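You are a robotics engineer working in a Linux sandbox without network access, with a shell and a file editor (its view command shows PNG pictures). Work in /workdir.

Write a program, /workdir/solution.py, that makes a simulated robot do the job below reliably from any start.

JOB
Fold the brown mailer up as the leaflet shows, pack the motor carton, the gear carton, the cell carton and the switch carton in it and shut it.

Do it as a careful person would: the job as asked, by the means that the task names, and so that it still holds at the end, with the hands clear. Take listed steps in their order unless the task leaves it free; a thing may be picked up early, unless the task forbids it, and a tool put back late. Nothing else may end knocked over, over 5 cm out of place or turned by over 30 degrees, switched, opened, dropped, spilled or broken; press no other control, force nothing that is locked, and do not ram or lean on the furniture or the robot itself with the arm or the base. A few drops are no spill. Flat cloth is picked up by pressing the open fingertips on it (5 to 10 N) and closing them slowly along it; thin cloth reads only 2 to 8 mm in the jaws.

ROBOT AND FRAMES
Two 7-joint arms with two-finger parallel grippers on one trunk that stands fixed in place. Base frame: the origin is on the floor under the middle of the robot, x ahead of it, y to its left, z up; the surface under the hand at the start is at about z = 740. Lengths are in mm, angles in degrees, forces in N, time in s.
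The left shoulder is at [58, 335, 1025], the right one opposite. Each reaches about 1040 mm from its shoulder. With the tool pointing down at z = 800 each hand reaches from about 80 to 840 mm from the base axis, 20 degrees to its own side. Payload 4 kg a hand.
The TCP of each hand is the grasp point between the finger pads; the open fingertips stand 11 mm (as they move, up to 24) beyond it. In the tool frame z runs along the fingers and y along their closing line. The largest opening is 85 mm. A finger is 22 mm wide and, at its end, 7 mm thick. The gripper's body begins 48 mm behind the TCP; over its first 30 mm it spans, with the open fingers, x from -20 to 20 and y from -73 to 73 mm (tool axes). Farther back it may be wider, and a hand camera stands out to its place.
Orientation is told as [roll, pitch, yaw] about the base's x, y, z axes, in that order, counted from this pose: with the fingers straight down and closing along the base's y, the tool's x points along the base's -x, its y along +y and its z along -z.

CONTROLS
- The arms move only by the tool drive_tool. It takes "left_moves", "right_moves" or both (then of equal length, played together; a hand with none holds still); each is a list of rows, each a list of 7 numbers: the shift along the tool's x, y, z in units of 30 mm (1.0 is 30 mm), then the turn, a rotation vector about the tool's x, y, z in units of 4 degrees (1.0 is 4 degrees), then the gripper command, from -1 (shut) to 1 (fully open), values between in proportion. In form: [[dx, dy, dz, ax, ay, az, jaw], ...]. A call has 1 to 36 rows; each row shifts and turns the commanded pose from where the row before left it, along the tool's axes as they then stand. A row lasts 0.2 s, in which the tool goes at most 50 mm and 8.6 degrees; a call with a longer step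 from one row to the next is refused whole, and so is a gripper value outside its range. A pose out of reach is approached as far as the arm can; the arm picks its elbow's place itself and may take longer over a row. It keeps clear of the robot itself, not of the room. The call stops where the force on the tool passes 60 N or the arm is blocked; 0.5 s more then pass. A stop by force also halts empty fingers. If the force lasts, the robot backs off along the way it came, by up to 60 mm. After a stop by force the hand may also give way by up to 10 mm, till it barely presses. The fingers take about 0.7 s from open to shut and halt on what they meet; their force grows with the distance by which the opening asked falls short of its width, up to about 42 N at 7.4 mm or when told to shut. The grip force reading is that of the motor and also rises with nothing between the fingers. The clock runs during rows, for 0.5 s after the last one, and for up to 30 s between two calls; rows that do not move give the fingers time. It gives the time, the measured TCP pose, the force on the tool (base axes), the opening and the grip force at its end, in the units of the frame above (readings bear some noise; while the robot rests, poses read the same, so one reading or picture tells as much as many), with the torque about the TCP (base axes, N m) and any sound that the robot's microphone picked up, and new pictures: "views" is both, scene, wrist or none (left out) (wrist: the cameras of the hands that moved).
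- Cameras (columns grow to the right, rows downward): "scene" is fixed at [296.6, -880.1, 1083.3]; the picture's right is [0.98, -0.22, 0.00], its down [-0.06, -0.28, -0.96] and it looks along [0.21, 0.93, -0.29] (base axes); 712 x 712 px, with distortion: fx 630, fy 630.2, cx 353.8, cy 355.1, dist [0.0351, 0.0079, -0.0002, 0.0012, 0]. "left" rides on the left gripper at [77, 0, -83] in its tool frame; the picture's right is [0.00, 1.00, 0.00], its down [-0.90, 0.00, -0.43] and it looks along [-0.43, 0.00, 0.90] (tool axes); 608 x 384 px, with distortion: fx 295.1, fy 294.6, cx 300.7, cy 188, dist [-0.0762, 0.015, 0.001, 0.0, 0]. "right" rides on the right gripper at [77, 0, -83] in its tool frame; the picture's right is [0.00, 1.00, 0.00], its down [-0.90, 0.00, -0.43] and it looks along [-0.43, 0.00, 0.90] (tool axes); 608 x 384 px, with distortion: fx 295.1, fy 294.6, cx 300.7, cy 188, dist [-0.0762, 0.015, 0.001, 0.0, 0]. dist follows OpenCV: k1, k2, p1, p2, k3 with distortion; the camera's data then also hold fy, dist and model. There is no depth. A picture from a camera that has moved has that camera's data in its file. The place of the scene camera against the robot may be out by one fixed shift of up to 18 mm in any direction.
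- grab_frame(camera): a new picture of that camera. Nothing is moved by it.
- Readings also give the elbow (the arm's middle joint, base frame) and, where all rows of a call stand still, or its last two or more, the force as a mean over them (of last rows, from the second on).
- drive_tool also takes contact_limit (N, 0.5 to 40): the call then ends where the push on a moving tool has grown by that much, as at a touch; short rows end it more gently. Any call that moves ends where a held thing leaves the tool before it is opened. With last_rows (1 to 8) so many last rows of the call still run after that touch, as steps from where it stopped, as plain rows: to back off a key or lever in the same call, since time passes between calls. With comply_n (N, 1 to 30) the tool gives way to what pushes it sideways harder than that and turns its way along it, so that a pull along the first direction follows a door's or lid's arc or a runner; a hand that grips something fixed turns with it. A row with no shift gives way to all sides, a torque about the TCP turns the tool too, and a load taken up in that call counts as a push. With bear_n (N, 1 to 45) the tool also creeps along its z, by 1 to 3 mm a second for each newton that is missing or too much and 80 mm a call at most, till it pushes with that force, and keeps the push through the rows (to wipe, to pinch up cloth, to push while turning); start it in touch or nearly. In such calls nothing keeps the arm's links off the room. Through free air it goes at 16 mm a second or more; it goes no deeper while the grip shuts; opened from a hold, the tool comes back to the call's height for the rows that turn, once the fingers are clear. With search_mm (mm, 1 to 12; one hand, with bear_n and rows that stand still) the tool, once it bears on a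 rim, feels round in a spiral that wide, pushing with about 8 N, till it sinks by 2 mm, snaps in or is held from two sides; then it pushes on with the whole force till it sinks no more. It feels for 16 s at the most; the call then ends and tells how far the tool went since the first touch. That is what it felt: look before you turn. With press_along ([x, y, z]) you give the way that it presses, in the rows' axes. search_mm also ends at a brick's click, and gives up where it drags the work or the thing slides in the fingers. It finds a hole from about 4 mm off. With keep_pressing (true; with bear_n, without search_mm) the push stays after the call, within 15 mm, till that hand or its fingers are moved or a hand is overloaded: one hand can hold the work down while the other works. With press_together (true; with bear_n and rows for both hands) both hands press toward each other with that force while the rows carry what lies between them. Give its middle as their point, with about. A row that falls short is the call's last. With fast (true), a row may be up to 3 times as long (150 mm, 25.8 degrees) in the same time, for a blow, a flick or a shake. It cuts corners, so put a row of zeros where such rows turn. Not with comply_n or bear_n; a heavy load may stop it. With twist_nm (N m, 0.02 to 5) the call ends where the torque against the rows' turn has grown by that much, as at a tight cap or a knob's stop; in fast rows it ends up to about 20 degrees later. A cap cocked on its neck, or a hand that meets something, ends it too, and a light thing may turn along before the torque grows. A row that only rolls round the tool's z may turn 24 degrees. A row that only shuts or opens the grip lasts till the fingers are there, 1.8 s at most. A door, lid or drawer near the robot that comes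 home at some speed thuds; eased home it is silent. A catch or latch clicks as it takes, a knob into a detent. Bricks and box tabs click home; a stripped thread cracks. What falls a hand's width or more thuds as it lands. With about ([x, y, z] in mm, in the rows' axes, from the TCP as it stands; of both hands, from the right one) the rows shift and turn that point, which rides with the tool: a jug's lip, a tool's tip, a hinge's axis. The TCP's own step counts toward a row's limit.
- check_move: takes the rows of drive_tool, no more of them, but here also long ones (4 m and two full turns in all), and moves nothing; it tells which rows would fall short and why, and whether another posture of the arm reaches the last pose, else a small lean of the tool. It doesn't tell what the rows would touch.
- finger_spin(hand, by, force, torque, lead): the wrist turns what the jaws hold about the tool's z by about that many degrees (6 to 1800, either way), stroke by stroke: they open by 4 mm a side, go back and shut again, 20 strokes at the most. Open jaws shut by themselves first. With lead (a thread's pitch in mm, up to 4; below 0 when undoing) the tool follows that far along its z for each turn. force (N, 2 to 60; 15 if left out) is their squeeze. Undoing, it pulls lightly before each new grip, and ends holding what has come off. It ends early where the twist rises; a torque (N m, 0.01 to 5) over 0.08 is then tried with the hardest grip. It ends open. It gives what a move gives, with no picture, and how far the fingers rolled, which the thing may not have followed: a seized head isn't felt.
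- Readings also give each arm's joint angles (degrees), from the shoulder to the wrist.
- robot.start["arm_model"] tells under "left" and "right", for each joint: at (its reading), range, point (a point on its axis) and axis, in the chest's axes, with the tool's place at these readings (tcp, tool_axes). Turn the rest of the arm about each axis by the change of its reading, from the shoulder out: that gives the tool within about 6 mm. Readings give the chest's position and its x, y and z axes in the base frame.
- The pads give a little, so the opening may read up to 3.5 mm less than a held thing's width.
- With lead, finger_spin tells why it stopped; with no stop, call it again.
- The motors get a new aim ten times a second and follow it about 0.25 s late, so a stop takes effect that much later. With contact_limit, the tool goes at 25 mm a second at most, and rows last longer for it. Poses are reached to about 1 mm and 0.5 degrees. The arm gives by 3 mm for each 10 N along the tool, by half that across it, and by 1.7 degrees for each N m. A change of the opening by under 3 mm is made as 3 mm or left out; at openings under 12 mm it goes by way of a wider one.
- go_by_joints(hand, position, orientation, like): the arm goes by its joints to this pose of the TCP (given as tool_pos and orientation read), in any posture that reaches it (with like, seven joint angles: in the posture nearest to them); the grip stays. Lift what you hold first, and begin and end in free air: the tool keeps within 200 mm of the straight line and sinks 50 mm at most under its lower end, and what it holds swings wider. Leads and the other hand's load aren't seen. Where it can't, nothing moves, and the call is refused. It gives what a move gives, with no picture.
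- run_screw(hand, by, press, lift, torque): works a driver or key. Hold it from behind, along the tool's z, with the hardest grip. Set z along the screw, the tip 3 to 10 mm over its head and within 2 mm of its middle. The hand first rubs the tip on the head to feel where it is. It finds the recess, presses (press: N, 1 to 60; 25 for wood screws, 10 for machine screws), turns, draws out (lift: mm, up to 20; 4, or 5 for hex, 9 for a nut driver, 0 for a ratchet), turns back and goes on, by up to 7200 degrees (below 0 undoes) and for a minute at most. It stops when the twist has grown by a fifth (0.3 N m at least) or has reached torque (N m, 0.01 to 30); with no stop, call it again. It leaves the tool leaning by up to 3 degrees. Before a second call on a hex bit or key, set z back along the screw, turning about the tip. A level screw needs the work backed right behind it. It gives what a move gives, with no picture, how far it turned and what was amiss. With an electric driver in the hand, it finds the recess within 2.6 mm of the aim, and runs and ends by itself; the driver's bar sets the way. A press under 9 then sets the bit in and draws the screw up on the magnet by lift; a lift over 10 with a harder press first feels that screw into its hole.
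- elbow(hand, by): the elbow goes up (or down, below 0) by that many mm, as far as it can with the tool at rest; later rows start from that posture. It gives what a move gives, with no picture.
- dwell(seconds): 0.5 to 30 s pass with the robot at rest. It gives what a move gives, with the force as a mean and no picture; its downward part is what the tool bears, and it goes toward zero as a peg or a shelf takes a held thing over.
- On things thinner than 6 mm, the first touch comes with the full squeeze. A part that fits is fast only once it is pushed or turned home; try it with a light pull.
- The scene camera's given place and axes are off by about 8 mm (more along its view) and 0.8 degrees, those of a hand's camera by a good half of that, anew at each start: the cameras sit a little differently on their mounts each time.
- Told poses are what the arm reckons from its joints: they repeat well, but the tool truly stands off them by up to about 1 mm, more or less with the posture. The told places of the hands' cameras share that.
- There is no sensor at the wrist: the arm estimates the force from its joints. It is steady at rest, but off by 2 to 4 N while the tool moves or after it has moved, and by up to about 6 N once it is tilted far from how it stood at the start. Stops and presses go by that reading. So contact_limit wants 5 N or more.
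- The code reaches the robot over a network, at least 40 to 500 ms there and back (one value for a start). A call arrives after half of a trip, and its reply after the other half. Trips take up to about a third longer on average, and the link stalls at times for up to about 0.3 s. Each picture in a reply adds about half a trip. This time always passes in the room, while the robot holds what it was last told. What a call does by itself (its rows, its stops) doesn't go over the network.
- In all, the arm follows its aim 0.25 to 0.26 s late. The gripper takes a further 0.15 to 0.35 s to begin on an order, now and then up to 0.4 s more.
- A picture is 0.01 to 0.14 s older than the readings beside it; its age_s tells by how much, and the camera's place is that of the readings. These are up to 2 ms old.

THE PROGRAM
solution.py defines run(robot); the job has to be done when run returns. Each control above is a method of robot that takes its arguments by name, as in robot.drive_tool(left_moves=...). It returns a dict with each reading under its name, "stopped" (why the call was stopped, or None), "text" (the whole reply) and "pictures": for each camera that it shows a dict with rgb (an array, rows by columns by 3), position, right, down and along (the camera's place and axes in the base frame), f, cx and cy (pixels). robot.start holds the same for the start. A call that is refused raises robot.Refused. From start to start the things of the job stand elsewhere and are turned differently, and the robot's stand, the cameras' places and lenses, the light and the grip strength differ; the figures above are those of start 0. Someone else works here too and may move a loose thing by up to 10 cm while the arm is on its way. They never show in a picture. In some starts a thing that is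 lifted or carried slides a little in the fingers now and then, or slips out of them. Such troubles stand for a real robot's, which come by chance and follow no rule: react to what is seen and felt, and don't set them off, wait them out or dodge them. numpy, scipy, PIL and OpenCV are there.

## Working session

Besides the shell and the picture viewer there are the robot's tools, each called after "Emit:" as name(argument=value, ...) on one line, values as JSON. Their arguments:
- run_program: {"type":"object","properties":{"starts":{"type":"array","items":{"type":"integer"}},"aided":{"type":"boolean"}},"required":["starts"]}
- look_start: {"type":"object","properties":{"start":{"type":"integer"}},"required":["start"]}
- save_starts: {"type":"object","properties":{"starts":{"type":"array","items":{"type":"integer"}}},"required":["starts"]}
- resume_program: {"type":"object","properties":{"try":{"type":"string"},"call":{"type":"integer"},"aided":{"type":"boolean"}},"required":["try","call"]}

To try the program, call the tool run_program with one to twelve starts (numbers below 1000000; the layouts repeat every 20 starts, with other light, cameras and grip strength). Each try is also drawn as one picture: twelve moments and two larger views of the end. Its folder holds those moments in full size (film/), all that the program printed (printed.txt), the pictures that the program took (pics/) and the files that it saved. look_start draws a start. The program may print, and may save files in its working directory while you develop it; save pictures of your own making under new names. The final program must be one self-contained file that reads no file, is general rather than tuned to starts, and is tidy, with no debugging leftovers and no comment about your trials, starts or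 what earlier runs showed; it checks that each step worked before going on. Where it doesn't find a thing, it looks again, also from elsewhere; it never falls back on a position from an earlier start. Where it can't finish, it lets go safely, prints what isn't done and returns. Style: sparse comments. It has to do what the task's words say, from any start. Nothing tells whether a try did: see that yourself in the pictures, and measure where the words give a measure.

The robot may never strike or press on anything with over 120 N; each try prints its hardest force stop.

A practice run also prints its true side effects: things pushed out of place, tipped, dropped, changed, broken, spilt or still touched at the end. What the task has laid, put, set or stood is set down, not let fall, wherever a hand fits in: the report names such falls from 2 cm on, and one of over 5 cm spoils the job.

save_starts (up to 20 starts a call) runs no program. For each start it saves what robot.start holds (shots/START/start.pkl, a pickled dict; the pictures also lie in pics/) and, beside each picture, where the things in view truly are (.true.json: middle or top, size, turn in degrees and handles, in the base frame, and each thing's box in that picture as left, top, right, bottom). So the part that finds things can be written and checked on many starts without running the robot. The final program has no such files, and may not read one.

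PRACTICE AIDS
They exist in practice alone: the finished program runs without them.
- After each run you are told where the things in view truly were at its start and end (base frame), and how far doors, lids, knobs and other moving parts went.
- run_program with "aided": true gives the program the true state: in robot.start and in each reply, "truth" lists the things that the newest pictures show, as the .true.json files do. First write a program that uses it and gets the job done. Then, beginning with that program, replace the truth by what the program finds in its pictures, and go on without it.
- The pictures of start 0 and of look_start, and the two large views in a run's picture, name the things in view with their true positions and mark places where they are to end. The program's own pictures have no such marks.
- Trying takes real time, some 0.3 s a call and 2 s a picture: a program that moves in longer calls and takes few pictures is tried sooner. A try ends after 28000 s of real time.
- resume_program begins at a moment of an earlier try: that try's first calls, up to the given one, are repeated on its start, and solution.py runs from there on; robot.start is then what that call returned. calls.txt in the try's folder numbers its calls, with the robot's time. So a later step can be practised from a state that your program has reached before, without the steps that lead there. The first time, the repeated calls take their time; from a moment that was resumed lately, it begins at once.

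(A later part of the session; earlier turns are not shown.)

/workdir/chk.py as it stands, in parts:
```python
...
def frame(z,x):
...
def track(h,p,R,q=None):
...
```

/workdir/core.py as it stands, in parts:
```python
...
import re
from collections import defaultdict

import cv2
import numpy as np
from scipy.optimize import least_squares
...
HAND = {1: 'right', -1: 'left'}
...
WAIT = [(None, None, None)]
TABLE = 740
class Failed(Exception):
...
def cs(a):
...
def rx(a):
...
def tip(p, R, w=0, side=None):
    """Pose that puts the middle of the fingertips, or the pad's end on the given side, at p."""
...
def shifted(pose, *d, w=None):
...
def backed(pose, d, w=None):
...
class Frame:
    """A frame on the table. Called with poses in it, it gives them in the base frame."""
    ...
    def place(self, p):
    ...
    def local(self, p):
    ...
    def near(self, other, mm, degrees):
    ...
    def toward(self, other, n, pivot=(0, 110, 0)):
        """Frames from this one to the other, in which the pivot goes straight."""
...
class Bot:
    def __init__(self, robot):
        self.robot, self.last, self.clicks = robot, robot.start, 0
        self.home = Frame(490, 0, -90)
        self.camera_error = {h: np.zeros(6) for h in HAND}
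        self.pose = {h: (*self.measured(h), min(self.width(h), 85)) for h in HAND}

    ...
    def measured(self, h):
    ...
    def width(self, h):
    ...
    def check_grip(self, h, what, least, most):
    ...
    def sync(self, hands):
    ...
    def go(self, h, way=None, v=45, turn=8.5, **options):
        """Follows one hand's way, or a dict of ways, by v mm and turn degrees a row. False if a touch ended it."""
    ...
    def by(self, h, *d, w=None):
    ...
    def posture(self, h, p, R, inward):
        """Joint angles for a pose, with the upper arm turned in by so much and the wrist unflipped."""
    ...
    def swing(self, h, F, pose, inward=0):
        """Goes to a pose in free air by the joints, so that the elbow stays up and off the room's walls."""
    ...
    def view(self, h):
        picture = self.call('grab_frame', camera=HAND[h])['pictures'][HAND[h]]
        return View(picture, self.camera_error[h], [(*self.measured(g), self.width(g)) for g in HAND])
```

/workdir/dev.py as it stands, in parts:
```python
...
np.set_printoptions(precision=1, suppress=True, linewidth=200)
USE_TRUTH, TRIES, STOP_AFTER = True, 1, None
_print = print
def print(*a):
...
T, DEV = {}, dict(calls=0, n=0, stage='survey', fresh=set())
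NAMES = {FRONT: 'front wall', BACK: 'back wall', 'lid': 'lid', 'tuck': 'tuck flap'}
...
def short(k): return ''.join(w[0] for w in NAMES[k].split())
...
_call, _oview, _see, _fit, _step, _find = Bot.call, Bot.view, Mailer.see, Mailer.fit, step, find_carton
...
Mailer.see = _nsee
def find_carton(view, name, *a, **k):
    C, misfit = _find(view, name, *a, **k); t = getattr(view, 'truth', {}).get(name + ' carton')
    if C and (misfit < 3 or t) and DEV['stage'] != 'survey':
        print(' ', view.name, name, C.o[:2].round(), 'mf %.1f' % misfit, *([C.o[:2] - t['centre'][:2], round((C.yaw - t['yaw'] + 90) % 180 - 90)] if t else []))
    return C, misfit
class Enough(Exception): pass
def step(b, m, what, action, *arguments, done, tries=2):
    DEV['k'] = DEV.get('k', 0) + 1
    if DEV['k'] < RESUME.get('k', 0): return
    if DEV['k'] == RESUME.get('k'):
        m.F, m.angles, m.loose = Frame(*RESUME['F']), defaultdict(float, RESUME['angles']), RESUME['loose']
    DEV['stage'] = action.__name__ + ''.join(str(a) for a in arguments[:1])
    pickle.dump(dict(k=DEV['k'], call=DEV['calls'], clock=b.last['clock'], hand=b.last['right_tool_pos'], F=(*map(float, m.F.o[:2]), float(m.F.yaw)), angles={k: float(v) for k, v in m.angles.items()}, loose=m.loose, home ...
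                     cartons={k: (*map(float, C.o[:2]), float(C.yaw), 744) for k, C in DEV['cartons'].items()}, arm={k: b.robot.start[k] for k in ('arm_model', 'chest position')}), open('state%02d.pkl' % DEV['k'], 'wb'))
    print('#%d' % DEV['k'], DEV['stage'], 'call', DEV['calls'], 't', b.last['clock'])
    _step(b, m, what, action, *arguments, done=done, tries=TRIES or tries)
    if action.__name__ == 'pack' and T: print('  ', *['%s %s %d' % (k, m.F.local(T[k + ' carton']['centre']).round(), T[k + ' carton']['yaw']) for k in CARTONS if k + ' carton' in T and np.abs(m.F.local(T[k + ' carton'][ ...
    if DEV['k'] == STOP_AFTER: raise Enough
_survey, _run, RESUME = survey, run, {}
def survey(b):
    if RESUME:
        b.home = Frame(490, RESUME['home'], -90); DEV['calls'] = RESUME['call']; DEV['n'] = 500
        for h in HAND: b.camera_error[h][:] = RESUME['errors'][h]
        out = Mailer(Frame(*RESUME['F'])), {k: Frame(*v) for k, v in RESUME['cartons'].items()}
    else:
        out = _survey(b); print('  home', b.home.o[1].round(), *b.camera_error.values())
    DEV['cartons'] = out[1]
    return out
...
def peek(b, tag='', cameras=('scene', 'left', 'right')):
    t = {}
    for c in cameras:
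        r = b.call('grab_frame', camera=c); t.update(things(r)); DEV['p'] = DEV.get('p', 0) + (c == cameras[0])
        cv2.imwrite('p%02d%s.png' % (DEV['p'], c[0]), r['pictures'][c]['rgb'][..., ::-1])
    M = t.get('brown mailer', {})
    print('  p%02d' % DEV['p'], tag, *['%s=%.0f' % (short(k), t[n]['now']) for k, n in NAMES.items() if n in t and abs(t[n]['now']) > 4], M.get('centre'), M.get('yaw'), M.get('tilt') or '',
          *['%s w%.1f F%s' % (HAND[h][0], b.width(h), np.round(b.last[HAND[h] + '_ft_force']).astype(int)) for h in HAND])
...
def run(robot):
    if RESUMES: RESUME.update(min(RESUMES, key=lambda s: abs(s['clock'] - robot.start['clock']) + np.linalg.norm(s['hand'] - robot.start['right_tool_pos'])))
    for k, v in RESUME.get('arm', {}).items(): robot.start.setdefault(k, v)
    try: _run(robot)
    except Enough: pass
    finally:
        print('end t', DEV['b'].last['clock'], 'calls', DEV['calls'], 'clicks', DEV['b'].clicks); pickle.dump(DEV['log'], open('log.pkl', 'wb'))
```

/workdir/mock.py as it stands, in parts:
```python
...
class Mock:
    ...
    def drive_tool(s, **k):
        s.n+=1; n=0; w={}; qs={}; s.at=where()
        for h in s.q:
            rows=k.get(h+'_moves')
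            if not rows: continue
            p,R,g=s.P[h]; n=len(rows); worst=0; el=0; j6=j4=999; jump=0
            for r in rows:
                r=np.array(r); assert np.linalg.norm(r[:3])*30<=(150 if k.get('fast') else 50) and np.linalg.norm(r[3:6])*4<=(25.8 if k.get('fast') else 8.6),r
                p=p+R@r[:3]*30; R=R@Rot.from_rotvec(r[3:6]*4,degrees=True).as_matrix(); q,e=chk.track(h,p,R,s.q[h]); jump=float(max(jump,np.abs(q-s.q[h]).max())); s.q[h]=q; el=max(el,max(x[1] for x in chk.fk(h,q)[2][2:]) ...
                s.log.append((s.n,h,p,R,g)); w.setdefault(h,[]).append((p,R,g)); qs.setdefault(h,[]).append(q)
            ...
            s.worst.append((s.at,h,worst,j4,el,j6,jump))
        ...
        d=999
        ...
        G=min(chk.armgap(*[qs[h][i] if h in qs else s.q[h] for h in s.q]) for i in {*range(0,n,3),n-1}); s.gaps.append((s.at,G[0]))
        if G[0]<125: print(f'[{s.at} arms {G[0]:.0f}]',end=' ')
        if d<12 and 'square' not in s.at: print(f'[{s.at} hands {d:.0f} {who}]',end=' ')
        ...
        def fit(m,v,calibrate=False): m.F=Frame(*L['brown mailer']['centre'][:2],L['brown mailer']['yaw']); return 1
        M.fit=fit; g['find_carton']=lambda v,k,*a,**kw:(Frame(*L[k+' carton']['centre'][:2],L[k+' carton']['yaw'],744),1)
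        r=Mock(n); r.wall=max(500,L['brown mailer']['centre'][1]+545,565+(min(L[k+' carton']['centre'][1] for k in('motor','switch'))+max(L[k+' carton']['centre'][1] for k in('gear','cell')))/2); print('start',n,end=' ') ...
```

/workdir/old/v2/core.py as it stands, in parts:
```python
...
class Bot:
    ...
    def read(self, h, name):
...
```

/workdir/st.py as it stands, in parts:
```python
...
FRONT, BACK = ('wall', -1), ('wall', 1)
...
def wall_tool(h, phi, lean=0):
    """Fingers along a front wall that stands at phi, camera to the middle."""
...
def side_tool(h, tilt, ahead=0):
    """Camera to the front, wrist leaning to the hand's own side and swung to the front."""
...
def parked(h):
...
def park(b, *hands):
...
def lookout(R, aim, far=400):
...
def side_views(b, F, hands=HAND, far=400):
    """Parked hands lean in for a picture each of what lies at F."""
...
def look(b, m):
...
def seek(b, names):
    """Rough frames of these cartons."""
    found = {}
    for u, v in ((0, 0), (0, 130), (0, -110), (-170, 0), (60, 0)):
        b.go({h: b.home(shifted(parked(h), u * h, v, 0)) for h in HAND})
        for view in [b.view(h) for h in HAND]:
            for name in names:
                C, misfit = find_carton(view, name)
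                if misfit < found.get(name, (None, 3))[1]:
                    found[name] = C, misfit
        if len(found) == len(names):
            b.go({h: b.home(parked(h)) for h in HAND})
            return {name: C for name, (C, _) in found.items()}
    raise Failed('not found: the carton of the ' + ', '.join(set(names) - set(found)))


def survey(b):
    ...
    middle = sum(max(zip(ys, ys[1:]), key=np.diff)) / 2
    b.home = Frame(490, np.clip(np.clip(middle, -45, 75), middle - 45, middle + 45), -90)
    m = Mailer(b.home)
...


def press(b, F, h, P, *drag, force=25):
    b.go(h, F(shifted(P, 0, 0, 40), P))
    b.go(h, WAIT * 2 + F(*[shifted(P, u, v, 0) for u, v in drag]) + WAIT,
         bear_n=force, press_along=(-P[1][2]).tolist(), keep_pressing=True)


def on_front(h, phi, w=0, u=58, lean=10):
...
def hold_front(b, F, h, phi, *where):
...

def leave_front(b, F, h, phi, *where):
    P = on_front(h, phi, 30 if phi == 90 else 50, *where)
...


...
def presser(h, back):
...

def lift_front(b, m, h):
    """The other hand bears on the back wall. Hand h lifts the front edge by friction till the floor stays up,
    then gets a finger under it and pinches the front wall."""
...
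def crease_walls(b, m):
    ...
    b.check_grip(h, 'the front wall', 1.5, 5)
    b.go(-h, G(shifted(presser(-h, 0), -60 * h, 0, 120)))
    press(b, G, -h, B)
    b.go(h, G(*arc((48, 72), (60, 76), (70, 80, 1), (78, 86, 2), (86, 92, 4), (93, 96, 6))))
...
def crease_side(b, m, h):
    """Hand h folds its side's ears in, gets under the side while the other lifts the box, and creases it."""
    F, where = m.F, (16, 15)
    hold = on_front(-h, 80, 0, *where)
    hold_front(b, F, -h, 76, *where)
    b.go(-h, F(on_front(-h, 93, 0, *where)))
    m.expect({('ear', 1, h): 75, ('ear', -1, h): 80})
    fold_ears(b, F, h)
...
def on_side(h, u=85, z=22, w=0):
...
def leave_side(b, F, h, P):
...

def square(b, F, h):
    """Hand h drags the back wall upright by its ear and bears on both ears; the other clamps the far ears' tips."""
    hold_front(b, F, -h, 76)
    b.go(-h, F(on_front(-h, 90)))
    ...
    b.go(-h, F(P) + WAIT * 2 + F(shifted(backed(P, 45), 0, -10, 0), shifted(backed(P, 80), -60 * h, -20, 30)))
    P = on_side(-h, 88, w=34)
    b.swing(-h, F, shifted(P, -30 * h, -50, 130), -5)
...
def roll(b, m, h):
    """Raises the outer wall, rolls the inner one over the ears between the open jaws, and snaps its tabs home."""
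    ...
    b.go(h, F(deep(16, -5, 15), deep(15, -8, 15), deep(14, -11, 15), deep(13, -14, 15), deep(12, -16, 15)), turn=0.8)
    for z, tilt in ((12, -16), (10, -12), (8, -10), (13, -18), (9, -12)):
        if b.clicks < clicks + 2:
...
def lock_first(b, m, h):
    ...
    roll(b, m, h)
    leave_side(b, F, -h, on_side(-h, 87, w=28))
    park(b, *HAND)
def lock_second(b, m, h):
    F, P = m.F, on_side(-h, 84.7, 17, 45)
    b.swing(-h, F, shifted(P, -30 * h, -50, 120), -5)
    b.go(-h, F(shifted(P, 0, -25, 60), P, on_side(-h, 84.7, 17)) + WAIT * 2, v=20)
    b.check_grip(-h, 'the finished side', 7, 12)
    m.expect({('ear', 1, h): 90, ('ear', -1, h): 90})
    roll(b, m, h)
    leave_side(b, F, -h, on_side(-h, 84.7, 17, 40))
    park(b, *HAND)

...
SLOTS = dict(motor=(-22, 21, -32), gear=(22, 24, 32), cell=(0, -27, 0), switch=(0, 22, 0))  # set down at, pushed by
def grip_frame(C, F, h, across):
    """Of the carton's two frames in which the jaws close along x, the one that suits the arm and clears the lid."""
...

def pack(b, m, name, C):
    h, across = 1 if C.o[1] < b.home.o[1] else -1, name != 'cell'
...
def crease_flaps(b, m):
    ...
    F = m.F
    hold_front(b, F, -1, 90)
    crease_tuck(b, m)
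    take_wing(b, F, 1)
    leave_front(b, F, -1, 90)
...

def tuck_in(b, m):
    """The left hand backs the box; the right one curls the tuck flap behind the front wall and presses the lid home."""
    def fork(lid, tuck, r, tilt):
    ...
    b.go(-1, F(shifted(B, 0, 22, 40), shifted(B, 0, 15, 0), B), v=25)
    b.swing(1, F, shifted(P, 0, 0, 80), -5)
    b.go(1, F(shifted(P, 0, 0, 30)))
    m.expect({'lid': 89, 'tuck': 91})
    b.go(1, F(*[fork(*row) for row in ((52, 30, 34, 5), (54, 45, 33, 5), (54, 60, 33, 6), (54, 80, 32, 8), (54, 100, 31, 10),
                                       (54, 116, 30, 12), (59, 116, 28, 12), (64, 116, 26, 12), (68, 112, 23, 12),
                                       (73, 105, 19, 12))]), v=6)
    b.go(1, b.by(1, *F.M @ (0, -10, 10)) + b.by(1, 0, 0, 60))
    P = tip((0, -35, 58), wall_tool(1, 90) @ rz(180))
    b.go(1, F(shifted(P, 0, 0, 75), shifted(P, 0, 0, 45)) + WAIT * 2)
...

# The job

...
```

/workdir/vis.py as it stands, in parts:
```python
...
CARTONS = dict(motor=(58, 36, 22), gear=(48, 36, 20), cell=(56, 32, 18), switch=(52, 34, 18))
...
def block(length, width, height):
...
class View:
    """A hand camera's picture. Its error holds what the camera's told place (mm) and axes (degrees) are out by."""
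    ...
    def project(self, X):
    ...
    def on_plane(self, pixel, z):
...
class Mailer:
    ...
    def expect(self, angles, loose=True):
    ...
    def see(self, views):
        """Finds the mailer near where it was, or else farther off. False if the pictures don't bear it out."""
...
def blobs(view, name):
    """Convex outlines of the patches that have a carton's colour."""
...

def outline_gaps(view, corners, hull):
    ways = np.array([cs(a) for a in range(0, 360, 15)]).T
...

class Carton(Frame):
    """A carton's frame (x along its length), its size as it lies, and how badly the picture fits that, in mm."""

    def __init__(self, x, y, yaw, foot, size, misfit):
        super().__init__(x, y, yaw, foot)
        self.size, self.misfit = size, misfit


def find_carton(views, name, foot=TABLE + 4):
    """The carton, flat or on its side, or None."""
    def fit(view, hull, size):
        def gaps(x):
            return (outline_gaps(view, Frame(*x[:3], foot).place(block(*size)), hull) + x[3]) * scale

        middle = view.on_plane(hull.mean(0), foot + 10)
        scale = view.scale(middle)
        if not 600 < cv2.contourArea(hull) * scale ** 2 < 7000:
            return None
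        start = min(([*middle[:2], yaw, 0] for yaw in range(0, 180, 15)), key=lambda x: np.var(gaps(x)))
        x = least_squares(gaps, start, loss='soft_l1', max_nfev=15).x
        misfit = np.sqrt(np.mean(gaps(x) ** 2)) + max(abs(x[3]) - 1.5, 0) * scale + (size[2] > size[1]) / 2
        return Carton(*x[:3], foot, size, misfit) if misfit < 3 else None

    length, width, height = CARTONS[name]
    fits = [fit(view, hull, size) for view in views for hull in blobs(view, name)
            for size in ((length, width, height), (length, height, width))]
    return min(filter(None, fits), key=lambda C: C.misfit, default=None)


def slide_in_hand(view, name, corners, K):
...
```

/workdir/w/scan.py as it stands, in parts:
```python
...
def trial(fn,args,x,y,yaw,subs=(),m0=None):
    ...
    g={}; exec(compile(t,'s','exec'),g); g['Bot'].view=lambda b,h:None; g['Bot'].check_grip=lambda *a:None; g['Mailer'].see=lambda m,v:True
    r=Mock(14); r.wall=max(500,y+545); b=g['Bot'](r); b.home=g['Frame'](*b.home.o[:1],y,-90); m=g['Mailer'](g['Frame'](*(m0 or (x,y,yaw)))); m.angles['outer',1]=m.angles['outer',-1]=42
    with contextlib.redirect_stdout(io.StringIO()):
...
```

View /workdir/w/m.png

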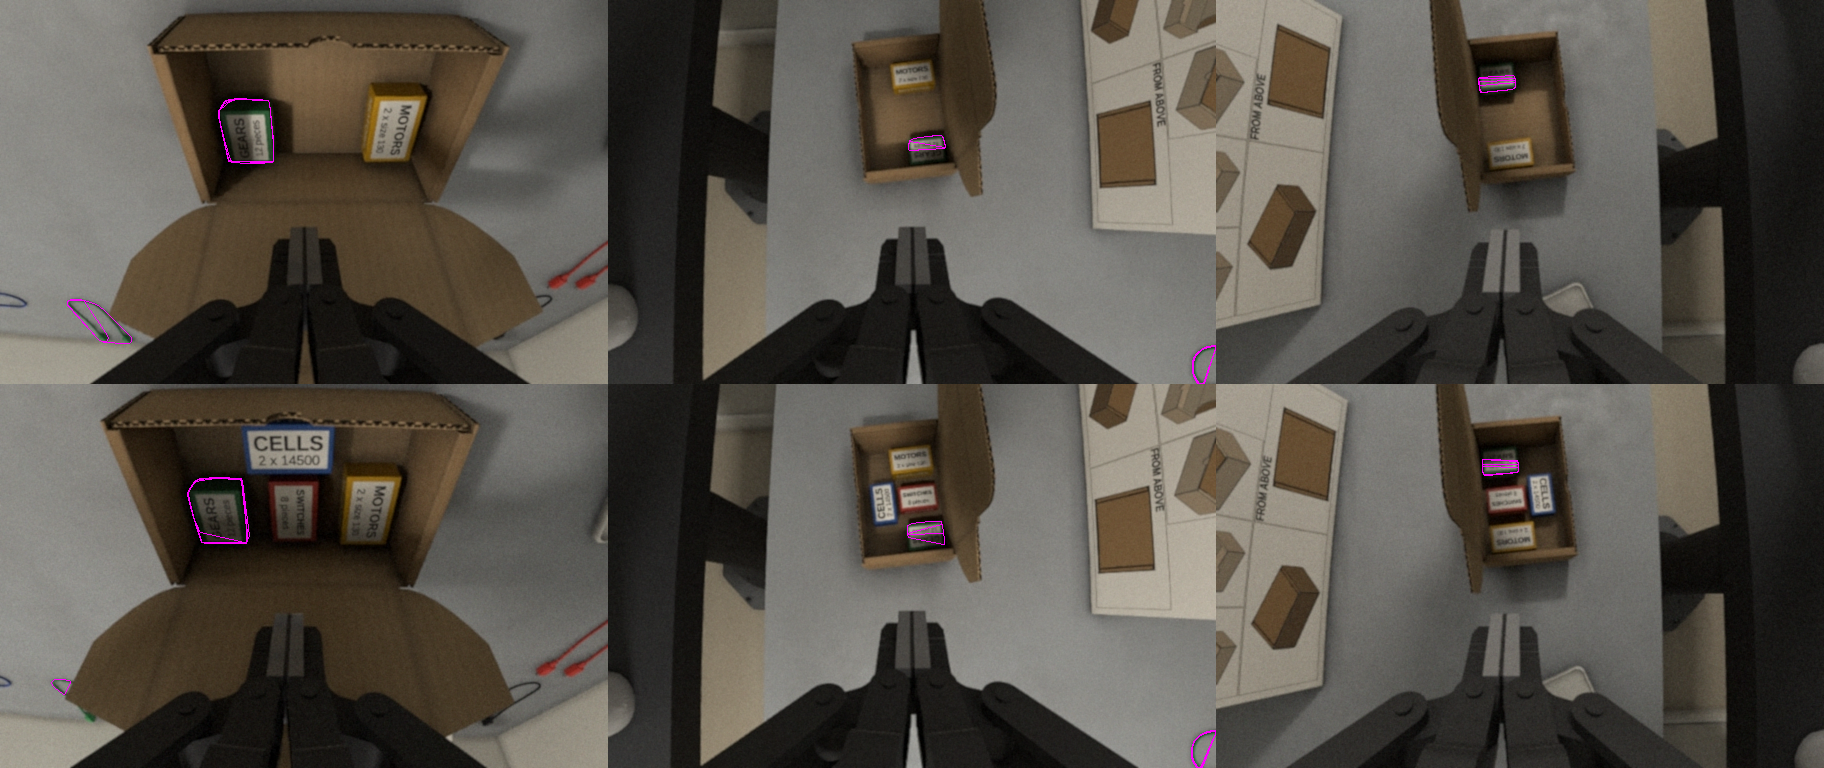

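```bash
cd /workdir && python3 - <<'E'
s=open('vis.py').read()
i=s.index('def outline_gaps')
s=s[:i]+'''class Carton(Frame):
    """A carton's frame (x along its length), its size as it lies, and how badly the picture fits that, in mm."""

    def __init__(self, x, y, yaw, foot, size, misfit):
        super().__init__(x, y, yaw, foot)
        self.size, self.misfit = size, misfit


def find_carton(view, name, foot=TABLE + 4):
    """The carton, flat or on its side, or None."""
    def fit(hull, size):
        def gaps(x):
            corners = view.project(Frame(*x[:3], foot).place(block(*size)))
            return ((corners @ ways).max(0) - (hull @ ways).max(0) + x[3]) * scale

        middle = view.on_plane(hull.mean(0), foot + 10)
        scale = view.scale(middle)
        if not 600 < cv2.contourArea(hull) * scale ** 2 < 7000:
            return None
        start = min(([*middle[:2], yaw, 0] for yaw in range(0, 180, 15)), key=lambda x: np.var(gaps(x)))
        x = least_squares(gaps, start, loss='soft_l1', max_nfev=15).x
        misfit = np.sqrt(np.mean(gaps(x) ** 2)) + max(abs(x[3]) - 1.5, 0) * scale + (size[2] > size[1]) / 2
        return Carton(*x[:3], foot, size, misfit) if misfit < 3 else None

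    (length, width, height), ways = CARTONS[name], np.array(cs(np.arange(0, 360, 15)))
    sizes = (length, width, height), (length, height, width)
    fits = [fit(hull, size) for hull in blobs(view, name) for size in sizes]
    return min(filter(None, fits), key=lambda C: C.misfit, default=None)
'''
open('vis.py','w').write(s)

s=open('core.py').read()
def rep(a,b,n=1):
    global s
    assert s.count(a)==n,(a,s.count(a)); s=s.replace(a,b)
rep("self.robot, self.last, self.clicks = robot, robot.start, 0\n        self.home = Frame(490, 0, -90)","self.robot, self.last, self.clicks, self.views = robot, robot.start, 0, []\n        self.home = Frame(484, 0, -90)")
rep("""        return View(picture, self.camera_error[h], [(*self.measured(g), self.width(g)) for g in HAND])""",
"""        view = View(picture, self.camera_error[h], [(*self.measured(g), self.width(g)) for g in HAND])
        self.views = self.views[-2:] + [view]
        return view""")
open('core.py','w').write(s)

s=open('st.py').read()
rep("""    found = {}
    for u, v in ((0, 0), (0, 130), (0, -110), (-170, 0), (60, 0)):
        b.go({h: b.home(shifted(parked(h), u * h, v, 0)) for h in HAND})
        for view in [b.view(h) for h in HAND]:
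            for name in names:
                C, misfit = find_carton(view, name)
                if misfit < found.get(name, (None, 3))[1]:
                    found[name] = C, misfit
        if len(found) == len(names):
            b.go({h: b.home(parked(h)) for h in HAND})
            return {name: C for name, (C, _) in found.items()}
""","""    found = {}
    for u, v in ((0, 0), (0, 130), (0, -110), (-170, 0), (60, 0)):
        b.go({h: b.home(shifted(parked(h), u * h, v, 0)) for h in HAND})
        for view in [b.view(h) for h in HAND]:
            for name in names:
                C = find_carton(view, name)
                if C and (name not in found or C.misfit < found[name].misfit):
                    found[name] = C
        if len(found) == len(names):
            b.go({h: b.home(parked(h)) for h in HAND})
            return found
""")
rep("b.home = Frame(490, np.clip","b.home = Frame(b.home.o[0], np.clip")
rep("""def press(b, F, h, P, *drag, force=25):
    b.go(h, F(shifted(P, 0, 0, 40), P))
""","""def press(b, F, h, P, *drag, force=25, via=(0, 0, 40)):
    b.go(h, F(shifted(P, *via), P))
""")
rep("""def leave_front(""",'''def slide(b, m, h, pose, to):
    """Hand h, which holds the mailer at this pose, moves it over the table to another frame."""
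    b.go(h, [E(pose)[0] for E in m.F.toward(to, 5, (0, 0, 0))], v=20, turn=4)
    m.F = to
    return to


def leave_front(''')
rep("""    lift_front(b, m, h)
    yaw, B""","""    if m.angles[FRONT] > 30:
        hold_front(b, m.F, h, 60, 58, 0)
    else:
        lift_front(b, m, h)
    yaw, B""")
rep("""    b.go(-h, G(shifted(presser(-h, 0), -60 * h, 0, 120)))
""","""    b.swing(-h, G, shifted(presser(-h, 0), -60 * h, 0, 150), 0)
""")
rep("""    F, where = m.F, (16, 15)
    hold = on_front(-h, 80, 0, *where)
    hold_front(b, F, -h, 76, *where)
    b.go(-h, F(on_front(-h, 93, 0, *where)))
""","""    where = 16, 15
    hold = on_front(-h, 80, 0, *where)
    hold_front(b, m.F, -h, 76, *where)
    F = slide(b, m, -h, on_front(-h, 93, 0, *where), b.home)
""")
i=s.index('def square('); j=s.index('    P = on_side(-h, 88, w=34)')
s=s[:i]+'''def lock_frame(b, h):
    """Where hand h can roll its side without its wrist's limit driving its elbow at the other arm."""
    x, y, _ = b.home.o
    return Frame(x, max(y - 50, -45) if h > 0 else y + 10, 12 * h - 90)


SQUARE = [88, 64]


def square(b, m, h):
    """Hand h drags the back wall upright by its ear and bears on both ears; the other clamps the far ears' tips."""
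    hold_front(b, m.F, -h, 76)
    F = slide(b, m, -h, on_front(-h, SQUARE[0]), lock_frame(b, h))
    P = tip((92 * h, 53 - SQUARE[1] / 2, 66), wall_tool(h, 90, 6), SQUARE[1])
    b.swing(h, F, shifted(P, 40 * h, -20, 110), -5)
    b.go(h, F(shifted(P, -32 * h, -8, 50)))
    press(b, F, h, P, (-4 * h, -8), (-7 * h, -17), (-7 * h, -27), (-7 * h, -23), force=14, via=(-32 * h, -2, 2))
    b.go(h, WAIT * 5, bear_n=20, press_along=(-P[1][2]).tolist(), keep_pressing=True)
    P = on_front(-h, 90, 50)
    b.go(-h, F(P) + WAIT * 2 + F(shifted(backed(P, 45), 0, -10, 0), shifted(backed(P, 80), -60 * h, -20, 30)))
'''+s[j:]
rep("((12, -16), (10, -12), (8, -10), (13, -18), (9, -12))","((12, -16), (10, -12), (8, -10), (13, -16), (9, -12))")
rep("""    F = m.F
    square(b, F, h)
""","""    square(b, m, h)
""")
rep("leave_side(b, F, -h, on_side(-h, 87, w=28))","leave_side(b, m.F, -h, on_side(-h, 87, w=28))")
rep("""    F, P = m.F, on_side(-h, 84.7, 17, 45)
    b.swing(-h, F, shifted(P, -30 * h, -50, 120), -5)
    b.go(-h, F(shifted(P, 0, -25, 60), P, on_side(-h, 84.7, 17)) + WAIT * 2, v=20)
    b.check_grip(-h, 'the finished side', 7, 12)
    m.expect({('ear', 1, h): 90, ('ear', -1, h): 90})
    roll(b, m, h)
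    leave_side(b, F, -h, on_side(-h, 84.7, 17, 40))
""","""    P, held = on_side(-h, 84.7, 17, 45), on_side(-h, 84.7, 17)
    b.swing(-h, m.F, shifted(P, -30 * h, -50, 120), -5)
    b.go(-h, m.F(shifted(P, 0, -25, 60), P, held) + WAIT * 2, v=20)
    b.check_grip(-h, 'the finished side', 7, 12)
    slide(b, m, -h, held, lock_frame(b, h))
    m.expect({('ear', 1, h): 90, ('ear', -1, h): 90})
    roll(b, m, h)
    leave_side(b, slide(b, m, -h, held, b.home), -h, on_side(-h, 84.7, 17, 40))
""")
i=s.index('def pack('); j=s.index('# Lid\n')
s=s[:i]+'''def inside(m, C):
    return C is not None and (np.abs(m.F.local(C.o)[:2]) < (72, 48)).all()


def packed(b, m, name):
    return any(inside(m, find_carton(view, name)) for view in b.views)


def pack(b, m, name, seen):
    """Picks a carton up, sets it down in its slot and pushes it aside to leave room for the fingers next time."""
    C = seen.pop(name, None) or seek(b, [name])[name]
    if inside(m, C):
        return
    h, across = 1 if C.o[1] < m.F.o[1] else -1, name != 'cell'
    (u, v, push), R = SLOTS[name], rx(20 * across) @ side_tool(h, 0)

    def grasp(x, y, z, gap=None):
        return shifted(tip((0, 2 * across, 7 + across), R, w), x, y, z, w=0 if gap is None else w + gap)

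    def behind(gap, z):
        return tip((u - np.sign(push) * (w / 2 + 13 + gap), v + 2, z), R)

    def carry(way):
        b.go(h, way, v=35)
        b.check_grip(h, f'the {name} carton', w - 4, w + 3)

    K, w = grip_frame(C, m.F, h, across), C.size[across]
    b.swing(h, K, grasp(0, 0, 120), 6)
    for z in (120, 40, 40, 40):
        b.go(h, K(grasp(0, 0, z, 26)))
        C, before = find_carton(b.view(h), name), K
        if C:
            K, w = Frame(*C.o[:2], K.yaw + (C.yaw + 90 * across - K.yaw + 90) % 180 - 90, C.o[2]), C.size[across]
        if not C or not K.near(before, 40, 30):
            raise Failed('it is no longer under the hand')
        if z < 100 and K.near(before, 5, 5):
            break
    b.go(h, K(grasp(0, 0, 35, 26)))
    if not b.go(h, K(grasp(0, 0, 0, 26)), contact_limit=10):
        raise Failed('the fingers touched something')
    carry(K(grasp(0, 0, 0)) + WAIT * 4)
    side = Frame(*m.F.place((280 * h, -10, 0))[:2], m.F.yaw - 20 * h)
    way = [E(grasp(0, 0, 45))[0] for E in K.toward(side, 5, (0, 0, 0))]
    try:
        carry(way)
        if not m.see(side_views(b, m.F, [-h])):
            raise Failed('the box is not found')
        F = m.F
        carry(F(grasp(200 * h, -10, 82)))
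        carry(F(grasp(u, -10, 82), grasp(u, v, 72)))
        b.go(h, F(grasp(u, v, 2)), contact_limit=10)
        height = F.local(b.measured(h)[0])[2] - grasp(0, 0, 0)[0][2]
        if height > 30:
            b.go(h, F(grasp(u, v, 90), grasp(u, -10, 90), grasp(200 * h, -10, 90)))
            raise Failed('it does not go down')
    except Failed:
        if b.width(h) > 10:
            b.go(h, b.by(h, 0, 0, 10) + way[::-1], v=35)
            b.go(h, K(grasp(0, 0, -4)), contact_limit=10)
        raise
    b.go(h, F(grasp(u, v, max(height, 2.5), 5)) + WAIT * 4 + F(grasp(u, v, height + 24, 5)), v=12)
    if push and height < 10:
        b.go(h, F(behind(5, C.size[2] + 20)) + WAIT * 2 + F(behind(5, 11)), v=15)
        b.go(h, F(behind(-abs(push), 11), behind(3 - abs(push), 14)), v=7)
    b.go(h, b.by(h, 0, 0, 40) + F(grasp(u / 2, 0, 125)))
    b.view(h)
    b.go(h, side(grasp(0, 0, 150)))
    park(b, h)


'''+s[j:]
rep("""    F = m.F
    hold_front(b, F, -1, 90)
    crease_tuck""","""    hold_front(b, m.F, -1, 90)
    F = slide(b, m, -1, on_front(-1, 90), b.home)
    crease_tuck""")
i=s.index("    b.swing(1, F, shifted(P, 0, 0, 80), -5)\n"); j=s.index("    P = tip((0, -35, 58)")
s=s[:i]+'''    b.swing(1, F, shifted(P, 0, 0, 80), -5)
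    if m.angles['lid'] < 68:
        b.go(1, F(shifted(P, 0, 0, 30)))
        b.go(1, F(*[fork(*row) for row in CURL]), v=6)
        b.go(1, b.by(1, *F.M @ (0, -10, 10)) + b.by(1, 0, 0, 60))
    m.expect({'lid': 89, 'tuck': 91})
'''+s[j:]
rep('''def tuck_in(b, m):''','''CURL = ((52, 30, 34, 5), (54, 45, 33, 5), (54, 60, 33, 6), (54, 80, 32, 8), (54, 100, 31, 10), (54, 116, 30, 12),
        (59, 116, 28, 12), (64, 116, 26, 12), (68, 112, 23, 12), (73, 105, 19, 12))


def tuck_in(b, m):''')
i=s.index('# The job')
s=s[:i]+'''def shut(b, m):
    """A lid that stands a little open shows only from low at the side."""
    b.swing(1, m.F, lookout(wall_tool(1, 90, 72), (0, -10, 50), 320), -5)
    b.view(1)
    park(b, 1)
    return m.see(b.views) and m.angles['lid'] > 84 and m.angles['tuck'] > 80


# The job

def withdraw(b):
    """Lets go with both hands and parks them, as far as they will go."""
    def loosen(h):
        w = min(b.width(h) + 20, 85)
        b.go(h, b.by(h, 0, 0, 0, w=w) + WAIT * 3 + [backed(b.pose[h], 50, w)], v=20)

    def rise(h):
        b.go(h, b.by(h, 0, 0, max(TABLE + 300 - b.pose[h][0][2], 0)))

    b.sync(HAND)
    for move in (loosen, rise, lambda h: park(b, h)):
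        for h in HAND:
            with suppress(Failed):
                move(h)


def step(b, m, what, action, done, tries=3):
    """Repeats an action till the look after it shows it done."""
    for _ in range(tries):
        try:
            action()
        except Failed as why:
            print(f'{what}: {why}')
            withdraw(b)
        look(b, m)
        if done():
            return
    raise Failed('it did not work')


def plan(b, m, seen):
    """The steps of the job: what each is, its action, and its test."""
    def past(least, *creases):
        return lambda: all(m.angles[crease] > least for crease in creases)

    def locked(h):
        if m.angles['outer', h] > 83:
            m.expect({('outer', h): 90, ('top', h): 86, ('inner', h): 94, FRONT: 89.5, BACK: 89.5,
                      ('ear', 1, h): 90, ('ear', -1, h): 90}, loose=False)
            return True

    yield 'raising the front and back walls', partial(crease_walls, b, m), past(48, FRONT, BACK)
    for h in (-1, 1):
        yield f'folding the {HAND[h]} ears in', partial(crease_side, b, m, h), past(30, ('outer', h), ('ear', 1, h), ('ear', -1, h))
    for h, lock in ((1, lock_first), (-1, lock_second)):
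        yield f'locking the {HAND[h]} side', partial(lock, b, m, h), partial(locked, h)
    for name in CARTONS:
        yield f'packing the {name} carton', partial(pack, b, m, name, seen), partial(packed, b, m, name), 5
    yield 'bending the flaps', partial(crease_flaps, b, m), past(40, ('wing', 1), ('wing', -1))
    yield 'putting the wings in', partial(wings_in, b, m), lambda: past(33, 'lid')() and past(75, ('wing', 1), ('wing', -1))()
    yield 'shutting the lid', partial(tuck_in, b, m), partial(shut, b, m)


def run(robot):
    b, todo = Bot(robot), [('the whole job',)]
    try:
        m, seen = survey(b)
        todo = list(plan(b, m, seen))
        while todo:
            step(b, m, *todo[0])
            del todo[0]
        print('The mailer is folded, packed and shut.')
    except Failed as why:
        withdraw(b)
        print(f'Not done ({why}):', ', '.join(what for what, *_ in todo))
'''
open('st.py','w').write(s)
s=open('core.py').read()
rep("from collections import defaultdict\n","from collections import defaultdict\nfrom contextlib import suppress\nfrom functools import partial\n")
open('core.py','w').write(s)

s=open('dev.py').read()
i=s.index('def find_carton'); j=s.index('class Enough')
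s=s[:i]+'''def find_carton(view, name, *a, **k):
    C = _find(view, name, *a, **k); t = getattr(view, 'truth', {}).get(name + ' carton')
    if (C or t) and DEV['stage'] != 'survey':
        print(' ', view.name, name, *([C.o[:2].round(), 'mf %.1f' % C.misfit + 'S' * (C.size[2] > C.size[1])] if C else ['none']), *([C.o[:2] - t['centre'][:2], round((C.yaw - t['yaw'] + 90) % 180 - 90)] if t and C else []))
    return C
'''+s[j:]
rep("def step(b, m, what, action, *arguments, done, tries=2):","def step(b, m, what, action, done, tries=3):")
rep("DEV['stage'] = action.__name__ + ''.join(str(a) for a in arguments[:1])","DEV['stage'] = action.func.__name__ + ''.join(str(a) for a in action.args[2:3])")
rep("float(C.yaw), 744) for","float(C.yaw), 744, C.size, 1) for")
rep("_step(b, m, what, action, *arguments, done=done, tries=TRIES or tries)\n    if action.__name__ == 'pack'","_step(b, m, what, action, done, TRIES or tries)\n    if action.func.__name__ == 'pack'")
rep("b.home = Frame(490, RESUME['home'], -90)","b.home = Frame(b.home.o[0], RESUME['home'], -90)")
rep("{k: Frame(*v) for k, v in RESUME['cartons'].items()}","{k: Carton(*v[:4], CARTONS[k], 1) for k, v in RESUME['cartons'].items()}")
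rep("DEV['cartons'] = out[1]","DEV['cartons'] = dict(out[1])")
rep("USE_TRUTH, TRIES, STOP_AFTER = True, 1, None","USE_TRUTH, TRIES, STOP_AFTER = False, None, None")
rep("'%s=%.0f' % (short(k), t[n]['now']) for k, n in NAMES.items() if n in t and abs(t[n]['now']) > 4]","('%s=%.1f' if k in (FRONT, BACK) else '%s=%.0f') % (short(k), t[n]['now']) for k, n in NAMES.items() if n in t and abs(t[n]['now']) > 4]")
rep("        print('end t',","        _print('end t',")
open('dev.py','w').write(s)

s=open('mock.py').read()
rep("g['find_carton']=lambda v,k,*a,**kw:(Frame(*L[k+' carton']['centre'][:2],L[k+' carton']['yaw'],744),1)","g['find_carton']=lambda v,k,*a,**kw:g['Carton'](*L[k+' carton']['centre'][:2],L[k+' carton']['yaw'],744,g['CARTONS'][k],1); g['packed']=lambda *a:True")
open('mock.py','w').write(s)
E
(python3 mock.py 0 1 2 3 4 5 6 7 8 9 > w/ma.txt 2>&1 &  python3 mock.py 10 11 12 13 14 15 16 17 18 19 > w/mb.txt 2>&1; wait); cat w/ma.txt w/mb.txt | cut -c1-900
```

```text
start 0 [roll:782 arms 22] [roll:785 arms 17] [roll:785 arms 20] [roll:785 arms 35] [roll:785 arms 18] [roll:785 arms 20] [roll:787 arms 38] [roll:789 arms 124] [roll:790 arms 118] [roll:790 arms 119] [swing lock_second:804 r [ -5.  16. -32. 131.  74.  10. -81.] 0] [roll:782 arms 32] [roll:785 arms 29] [roll:785 arms 31] [roll:785 arms 47] [roll:785 arms 29] [roll:785 arms 32] [roll:787 arms 49] The mailer is folded, packed and shut.
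time 639
start 1 [roll:782 arms 28] [roll:785 arms 24] [roll:785 arms 27] [roll:785 arms 42] [roll:785 arms 25] [roll:785 arms 27] [roll:787 arms 45] [roll:782 arms 28] [roll:785 arms 24] [roll:785 arms 26] [roll:785 arms 41] [roll:785 arms 24] [roll:785 arms 26] [roll:787 arms 44] The mailer is folded, packed and shut.
time 634
start 2 [roll:782 arms 28] [roll:785 arms 24] [roll:785 arms 27] [roll:785 arms 42] [roll:785 arms 25] [roll:785 arms 27] [roll:787 arms 45] [roll:782 arms 28] [roll:785 arms 24] [roll:785 arms 26] [roll:785 arms 41] [roll:785 arms 24] [roll:785 arms 26] [roll:787 arms 44] The mailer is folded, packed and shut.
time 635
start 3 [roll:782 arms 22] [roll:785 arms 17] [roll:785 arms 20] [roll:785 arms 35] [roll:785 arms 18] [roll:785 arms 20] [roll:787 arms 38] [roll:789 arms 124] [roll:790 arms 118] [roll:790 arms 119] [swing lock_second:804 r [ -5.  16. -32. 131.  74.  10. -81.] 0] [roll:782 arms 39] [roll:785 arms 36] [roll:785 arms 39] [roll:785 arms 54] [roll:785 arms 37] [roll:785 arms 39] [roll:787 arms 57] The mailer is folded, packed and shut.
time 641
start 4 [roll:782 arms 35] [roll:785 arms 32] [roll:785 arms 35] [roll:785 arms 50] [roll:785 arms 33] [roll:785 arms 35] [roll:787 arms 53] [roll:782 arms 23] [roll:785 arms 18] [roll:785 arms 20] [roll:785 arms 34] [roll:785 arms 18] [roll:785 arms 20] [roll:787 arms 37] [roll:790 arms 120] [roll:790 arms 120] The mailer is folded, packed and shut.
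time 639
start 5 [roll:782 arms 22] [roll:785 arms 17] [roll:785 arms 20] [roll:785 arms 35] [roll:785 arms 18] [roll:785 arms 20] [roll:787 arms 38] [roll:789 arms 124] [roll:790 arms 119] [roll:790 arms 119] [swing lock_second:804 r [ -5.  16. -32. 131.  74.  10. -81.] 0] [roll:782 arms 43] [roll:785 arms 41] [roll:785 arms 44] [roll:785 arms 58] [roll:785 arms 42] [roll:785 arms 44] [roll:787 arms 61] The mailer is folded, packed and shut.
time 635
start 6 [roll:782 arms 37] [roll:785 arms 35] [roll:785 arms 38] [roll:785 arms 52] [roll:785 arms 36] [roll:785 arms 38] [roll:787 arms 55] [roll:782 arms 25] [roll:785 arms 18] [roll:785 arms 21] [roll:785 arms 36] [roll:785 arms 18] [roll:785 arms 21] [roll:787 arms 39] [roll:790 arms 122] [roll:790 arms 123] The mailer is folded, packed and shut.
time 636
start 7 [roll:782 arms 22] [roll:785 arms 17] [roll:785 arms 20] [roll:785 arms 35] [roll:785 arms 18] [roll:785 arms 20] [roll:787 arms 38] [roll:789 arms 124] [roll:790 arms 118] [roll:790 arms 119] [swing lock_second:804 r [ -5.  16. -32. 131.  74.  10. -81.] 0] [roll:782 arms 41] [roll:785 arms 39] [roll:785 arms 42] [roll:785 arms 56] [roll:785 arms 40] [roll:785 arms 42] [roll:787 arms 59] The mailer is folded, packed and shut.
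time 643
start 8 [roll:782 arms 22] [roll:785 arms 17] [roll:785 arms 20] [roll:785 arms 35] [roll:785 arms 18] [roll:785 arms 20] [roll:787 arms 38] [roll:789 arms 124] [roll:790 arms 118] [roll:790 arms 119] [swing lock_second:804 r [ -5.  16. -32. 131.  74.  10. -81.] 0] [roll:782 arms 43] [roll:785 arms 41] [roll:785 arms 44] [roll:785 arms 58] [roll:785 arms 42] [roll:785 arms 44] [roll:787 arms 61] The mailer is folded, packed and shut.
time 649
start 9 [roll:782 arms 37] [roll:785 arms 35] [roll:785 arms 38] [roll:785 arms 52] [roll:785 arms 36] [roll:785 arms 38] [roll:787 arms 55] [roll:782 arms 25] [roll:785 arms 18] [roll:785 arms 21] [roll:785 arms 36] [roll:785 arms 18] [roll:785 arms 21] [roll:787 arms 39] [roll:790 arms 123] [roll:790 arms 123] The mailer is folded, packed and shut.
time 644
start 10 [roll:782 arms 22] [roll:785 arms 17] [roll:785 arms 20] [roll:785 arms 35] [roll:785 arms 18] [roll:785 arms 20] [roll:787 arms 38] [roll:789 arms 124] [roll:790 arms 118] [roll:790 arms 119] [swing lock_second:804 r [ -5.  16. -32. 131.  74.  10. -81.] 0] [roll:782 arms 43] [roll:785 arms 41] [roll:785 arms 44] [roll:785 arms 58] [roll:785 arms 42] [roll:785 arms 44] [roll:787 arms 61] The mailer is folded, packed and shut.
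time 635
start 11 [roll:782 arms 22] [roll:785 arms 17] [roll:785 arms 20] [roll:785 arms 35] [roll:785 arms 18] [roll:785 arms 20] [roll:787 arms 38] [roll:789 arms 124] [roll:790 arms 118] [roll:790 arms 119] [swing lock_second:804 r [ -5.  16. -32. 131.  74.  10. -81.] 0] [roll:782 arms 39] [roll:785 arms 37] [roll:785 arms 39] [roll:785 arms 54] [roll:785 arms 37] [roll:785 arms 40] [roll:787 arms 57] The mailer is folded, packed and shut.
time 634
start 12 [roll:782 arms 32] [roll:785 arms 29] [roll:785 arms 32] [roll:785 arms 47] [roll:785 arms 30] [roll:785 arms 32] [roll:787 arms 50] [roll:782 arms 26] [roll:785 arms 21] [roll:785 arms 23] [roll:785 arms 38] [roll:785 arms 21] [roll:785 arms 23] [roll:787 arms 42] [roll:790 arms 124] [roll:790 arms 125] The mailer is folded, packed and shut.
time 640
start 13 [roll:782 arms 22] [roll:785 arms 17] [roll:785 arms 20] [roll:785 arms 35] [roll:785 arms 18] [roll:785 arms 20] [roll:787 arms 38] [roll:789 arms 124] [roll:790 arms 119] [roll:790 arms 119] [swing lock_second:804 r [ -5.  16. -32. 131.  74.  10. -81.] 0] [roll:782 arms 32] [roll:785 arms 29] [roll:785 arms 31] [roll:785 arms 47] [roll:785 arms 29] [roll:785 arms 32] [roll:787 arms 49] The mailer is folded, packed and shut.
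time 640
start 14 [roll:782 arms 22] [roll:785 arms 17] [roll:785 arms 20] [roll:785 arms 35] [roll:785 arms 18] [roll:785 arms 20] [roll:787 arms 38] [roll:789 arms 124] [roll:790 arms 118] [roll:790 arms 119] [swing lock_second:804 r [ -5.  16. -32. 131.  74.  10. -81.] 0] [roll:782 arms 43] [roll:785 arms 41] [roll:785 arms 44] [roll:785 arms 58] [roll:785 arms 42] [roll:785 arms 44] [roll:787 arms 61] The mailer is folded, packed and shut.
time 633
start 15 [roll:782 arms 37] [roll:785 arms 35] [roll:785 arms 38] [roll:785 arms 52] [roll:785 arms 36] [roll:785 arms 38] [roll:787 arms 55] [roll:782 arms 25] [roll:785 arms 18] [roll:785 arms 21] [roll:785 arms 36] [roll:785 arms 18] [roll:785 arms 21] [roll:787 arms 39] [roll:790 arms 122] [roll:790 arms 123] The mailer is folded, packed and shut.
time 634
start 16 [roll:782 arms 29] [roll:785 arms 26] [roll:785 arms 29] [roll:785 arms 44] [roll:785 arms 27] [roll:785 arms 29] [roll:787 arms 47] [roll:782 arms 26] [roll:785 arms 22] [roll:785 arms 24] [roll:785 arms 39] [roll:785 arms 22] [roll:785 arms 24] [roll:787 arms 42] [roll:790 arms 125] The mailer is folded, packed and shut.
time 638
start 17 [roll:782 arms 32] [roll:785 arms 29] [roll:785 arms 32] [roll:785 arms 47] [roll:785 arms 30] [roll:785 arms 32] [roll:787 arms 49] [roll:782 arms 26] [roll:785 arms 21] [roll:785 arms 23] [roll:785 arms 39] [roll:785 arms 21] [roll:785 arms 23] [roll:787 arms 42] [roll:790 arms 124] [roll:790 arms 125] The mailer is folded, packed and shut.
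time 641
start 18 [roll:782 arms 22] [roll:785 arms 17] [roll:785 arms 20] [roll:785 arms 35] [roll:785 arms 18] [roll:785 arms 20] [roll:787 arms 38] [roll:789 arms 124] [roll:790 arms 119] [roll:790 arms 119] [swing lock_second:804 r [ -5.  16. -32. 131.  74.  10. -80.] 0] [roll:782 arms 43] [roll:785 arms 41] [roll:785 arms 44] [roll:785 arms 58] [roll:785 arms 42] [roll:785 arms 44] [roll:787 arms 61] The mailer is folded, packed and shut.
time 634
start 19 [lift_front:643 r ik3 [ 60  15  20 145  83   2 -12] jump40] [roll:782 arms 22] [roll:785 arms 17] [roll:785 arms 20] [roll:785 arms 35] [roll:785 arms 18] [roll:785 arms 20] [roll:787 arms 38] [roll:789 arms 124] [roll:790 arms 118] [roll:790 arms 119] [swing lock_second:804 r [ -5.  16. -32. 131.  74.  10. -81.] 0] [roll:782 arms 43] [roll:785 arms 41] [roll:785 arms 44] [roll:785 arms 58] [roll:785 arms 42] [roll:785 arms 44] [roll:787 arms 61] The mailer is folded, packed and shut.
time 638
```

```bash
cd /workdir && sed -i "s/if G\[0\]<125: print/if G[0]<125 and 'roll' not in s.at: print/" mock.py && cd w && sed -i "s/b.home=g\['Frame'\](\*b.home.o\[:1\],y,-90)/b.home=g['Frame'](b.home.o[0],y,-90)/" scan.py && cat > s4.py <<'E'
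from scan import *
g={}; exec(compile(src,'s','exec'),g); Frame=g['Frame']; A=g['A']
np.set_printoptions(precision=0,suppress=True,linewidth=200)
b=g['Bot'](Mock(14))
for y in(-45,25):
  F=Frame(484,y,-78)
  for inw in(-25,-15,-5,5,15):
    (p,R,w),=F(g['shifted'](g['on_side'](1,84.7,17,45),30,-50,120)); q=b.posture(1,p,R,inw); q1,e=chk.track('right',p,R,q); qq=q1
    for P in F(g['on_side'](1,84.7,17))+Frame(484,y+50,-102)(g['on_side'](1,84.7,17)): qq,e=chk.track('right',P[0],P[1],qq)
    print(y,inw,q,qq)
for y in(-45,15,75):
    print(y,'walls',trial('crease_walls',(),520,y,-95,m0=(520,y-30,-95)),'|',trial('crease_walls',(),520,y,-95,m0=(520,y+30,-140)))
    for x,yaw in((484,-90),(492,-87),(492,-93),(470,-90)): print('   ',x,yaw,'wings',trial('wings_in',(),x,y,yaw),'| tuck',trial('tuck_in',(),x,y,yaw))
E
python3 s4.py
```

```text
-45 -25 [ -25.   36.  -74.  136.  102.   47. -111.] [  13.   64.  -60.  120.  103.   80. -145.]
-45 -15 [ -15.   22.  -51.  133.   91.   25. -100.] [  19.   56.  -49.  121.  100.   69. -147.]
-45 -5 [ -5.  16. -32. 131.  74.  10. -81.] [  26.   50.  -37.  121.   98.   57. -149.]
-45 5 [  5.  15. -15. 135.  12.  -2. -16.] [ 82.  50.  44. 123. -41.   1. -26.]
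-45 15 [ 15.  17. -17. 137. -64. -17.  50.] [ 34.  46. -25. 121. -84. -48.  30.]
25 -25 [ -25.   47.  -85.  130.   97.   54. -103.] [  21.   67.  -61.  109.  100.   83. -141.]
25 -15 [ -15.   37.  -72.  128.   93.   46. -105.] [  24.   62.  -55.  109.   97.   76. -142.]
25 -5 [  -5.   36.  -65.  129.   97.   51. -115.] [  24.   61.  -54.  109.   97.   75. -142.]
25 5 [   5.   28.  -47.  130.   95.   37. -116.] [  30.   56.  -43.  110.   92.   65. -142.]
25 15 [  15.   23.  -33.  130.   95.   30. -118.] [  35.   52.  -34.  110.   89.   58. -142.]
-45 walls gap155@638 ik0 j4=24l wall157 jump16 | gap155@638 ik0 j4=46r wall159 jump15
    484 -90 wings gap244@965 ik0 j4=49r wall94 jump7 | tuck gap139@995 ik0 j4=49l wall167 jump8
    492 -87 wings gap244@965 ik0 j4=38r wall103 jump9 | tuck gap139@995 ik0 j4=51l wall167 jump8
    492 -93 wings gap244@965 ik0 j4=38l wall81 jump7 | tuck gap139@995 ik0 j4=42l wall167 jump9
    470 -90 wings gap244@965 ik0 j4=54r wall99 jump7 | tuck gap139@995 ik0 j4=54l wall167 jump9
15 walls gap155@638 ik0 j4=40l wall216 jump15 | gap155@638 ik0 j4=33r wall186 jump16
    484 -90 wings gap244@965 ik0 j4=49l wall127 jump6 | tuck gap139@995 ik0 j4=55l wall224 jump8
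    492 -87 wings gap244@965 ik0 j4=39r wall124 jump7 | tuck gap139@995 ik0 j4=57l wall224 jump8
    492 -93 wings gap244@965 ik0 j4=39l wall115 jump7 | tuck gap139@995 ik0 j4=48l wall224 jump9
    470 -90 wings gap244@965 ik0 j4=55l wall127 jump6 | tuck gap139@995 ik0 j4=60l wall224 jump9
75 walls gap134@665 ik0 j4=51l wall235 jump15 | gap155@638 ik0 j4=6r wall198 jump18
    484 -90 wings gap244@965 ik0 j4=48l wall127 jump10 | tuck gap139@995 ik0 j4=57l wall280 jump8
    492 -87 wings gap244@965 ik0 j4=36r wall124 jump9 | tuck gap139@995 ik0 j4=59l wall280 jump8
    492 -93 wings gap244@965 ik0 j4=37l wall131 jump11 | tuck gap139@995 ik0 j4=50l wall280 jump8
    470 -90 wings gap244@965 ik0 j4=53l wall127 jump8 | tuck gap139@995 ik0 j4=62l wall280 jump9
```

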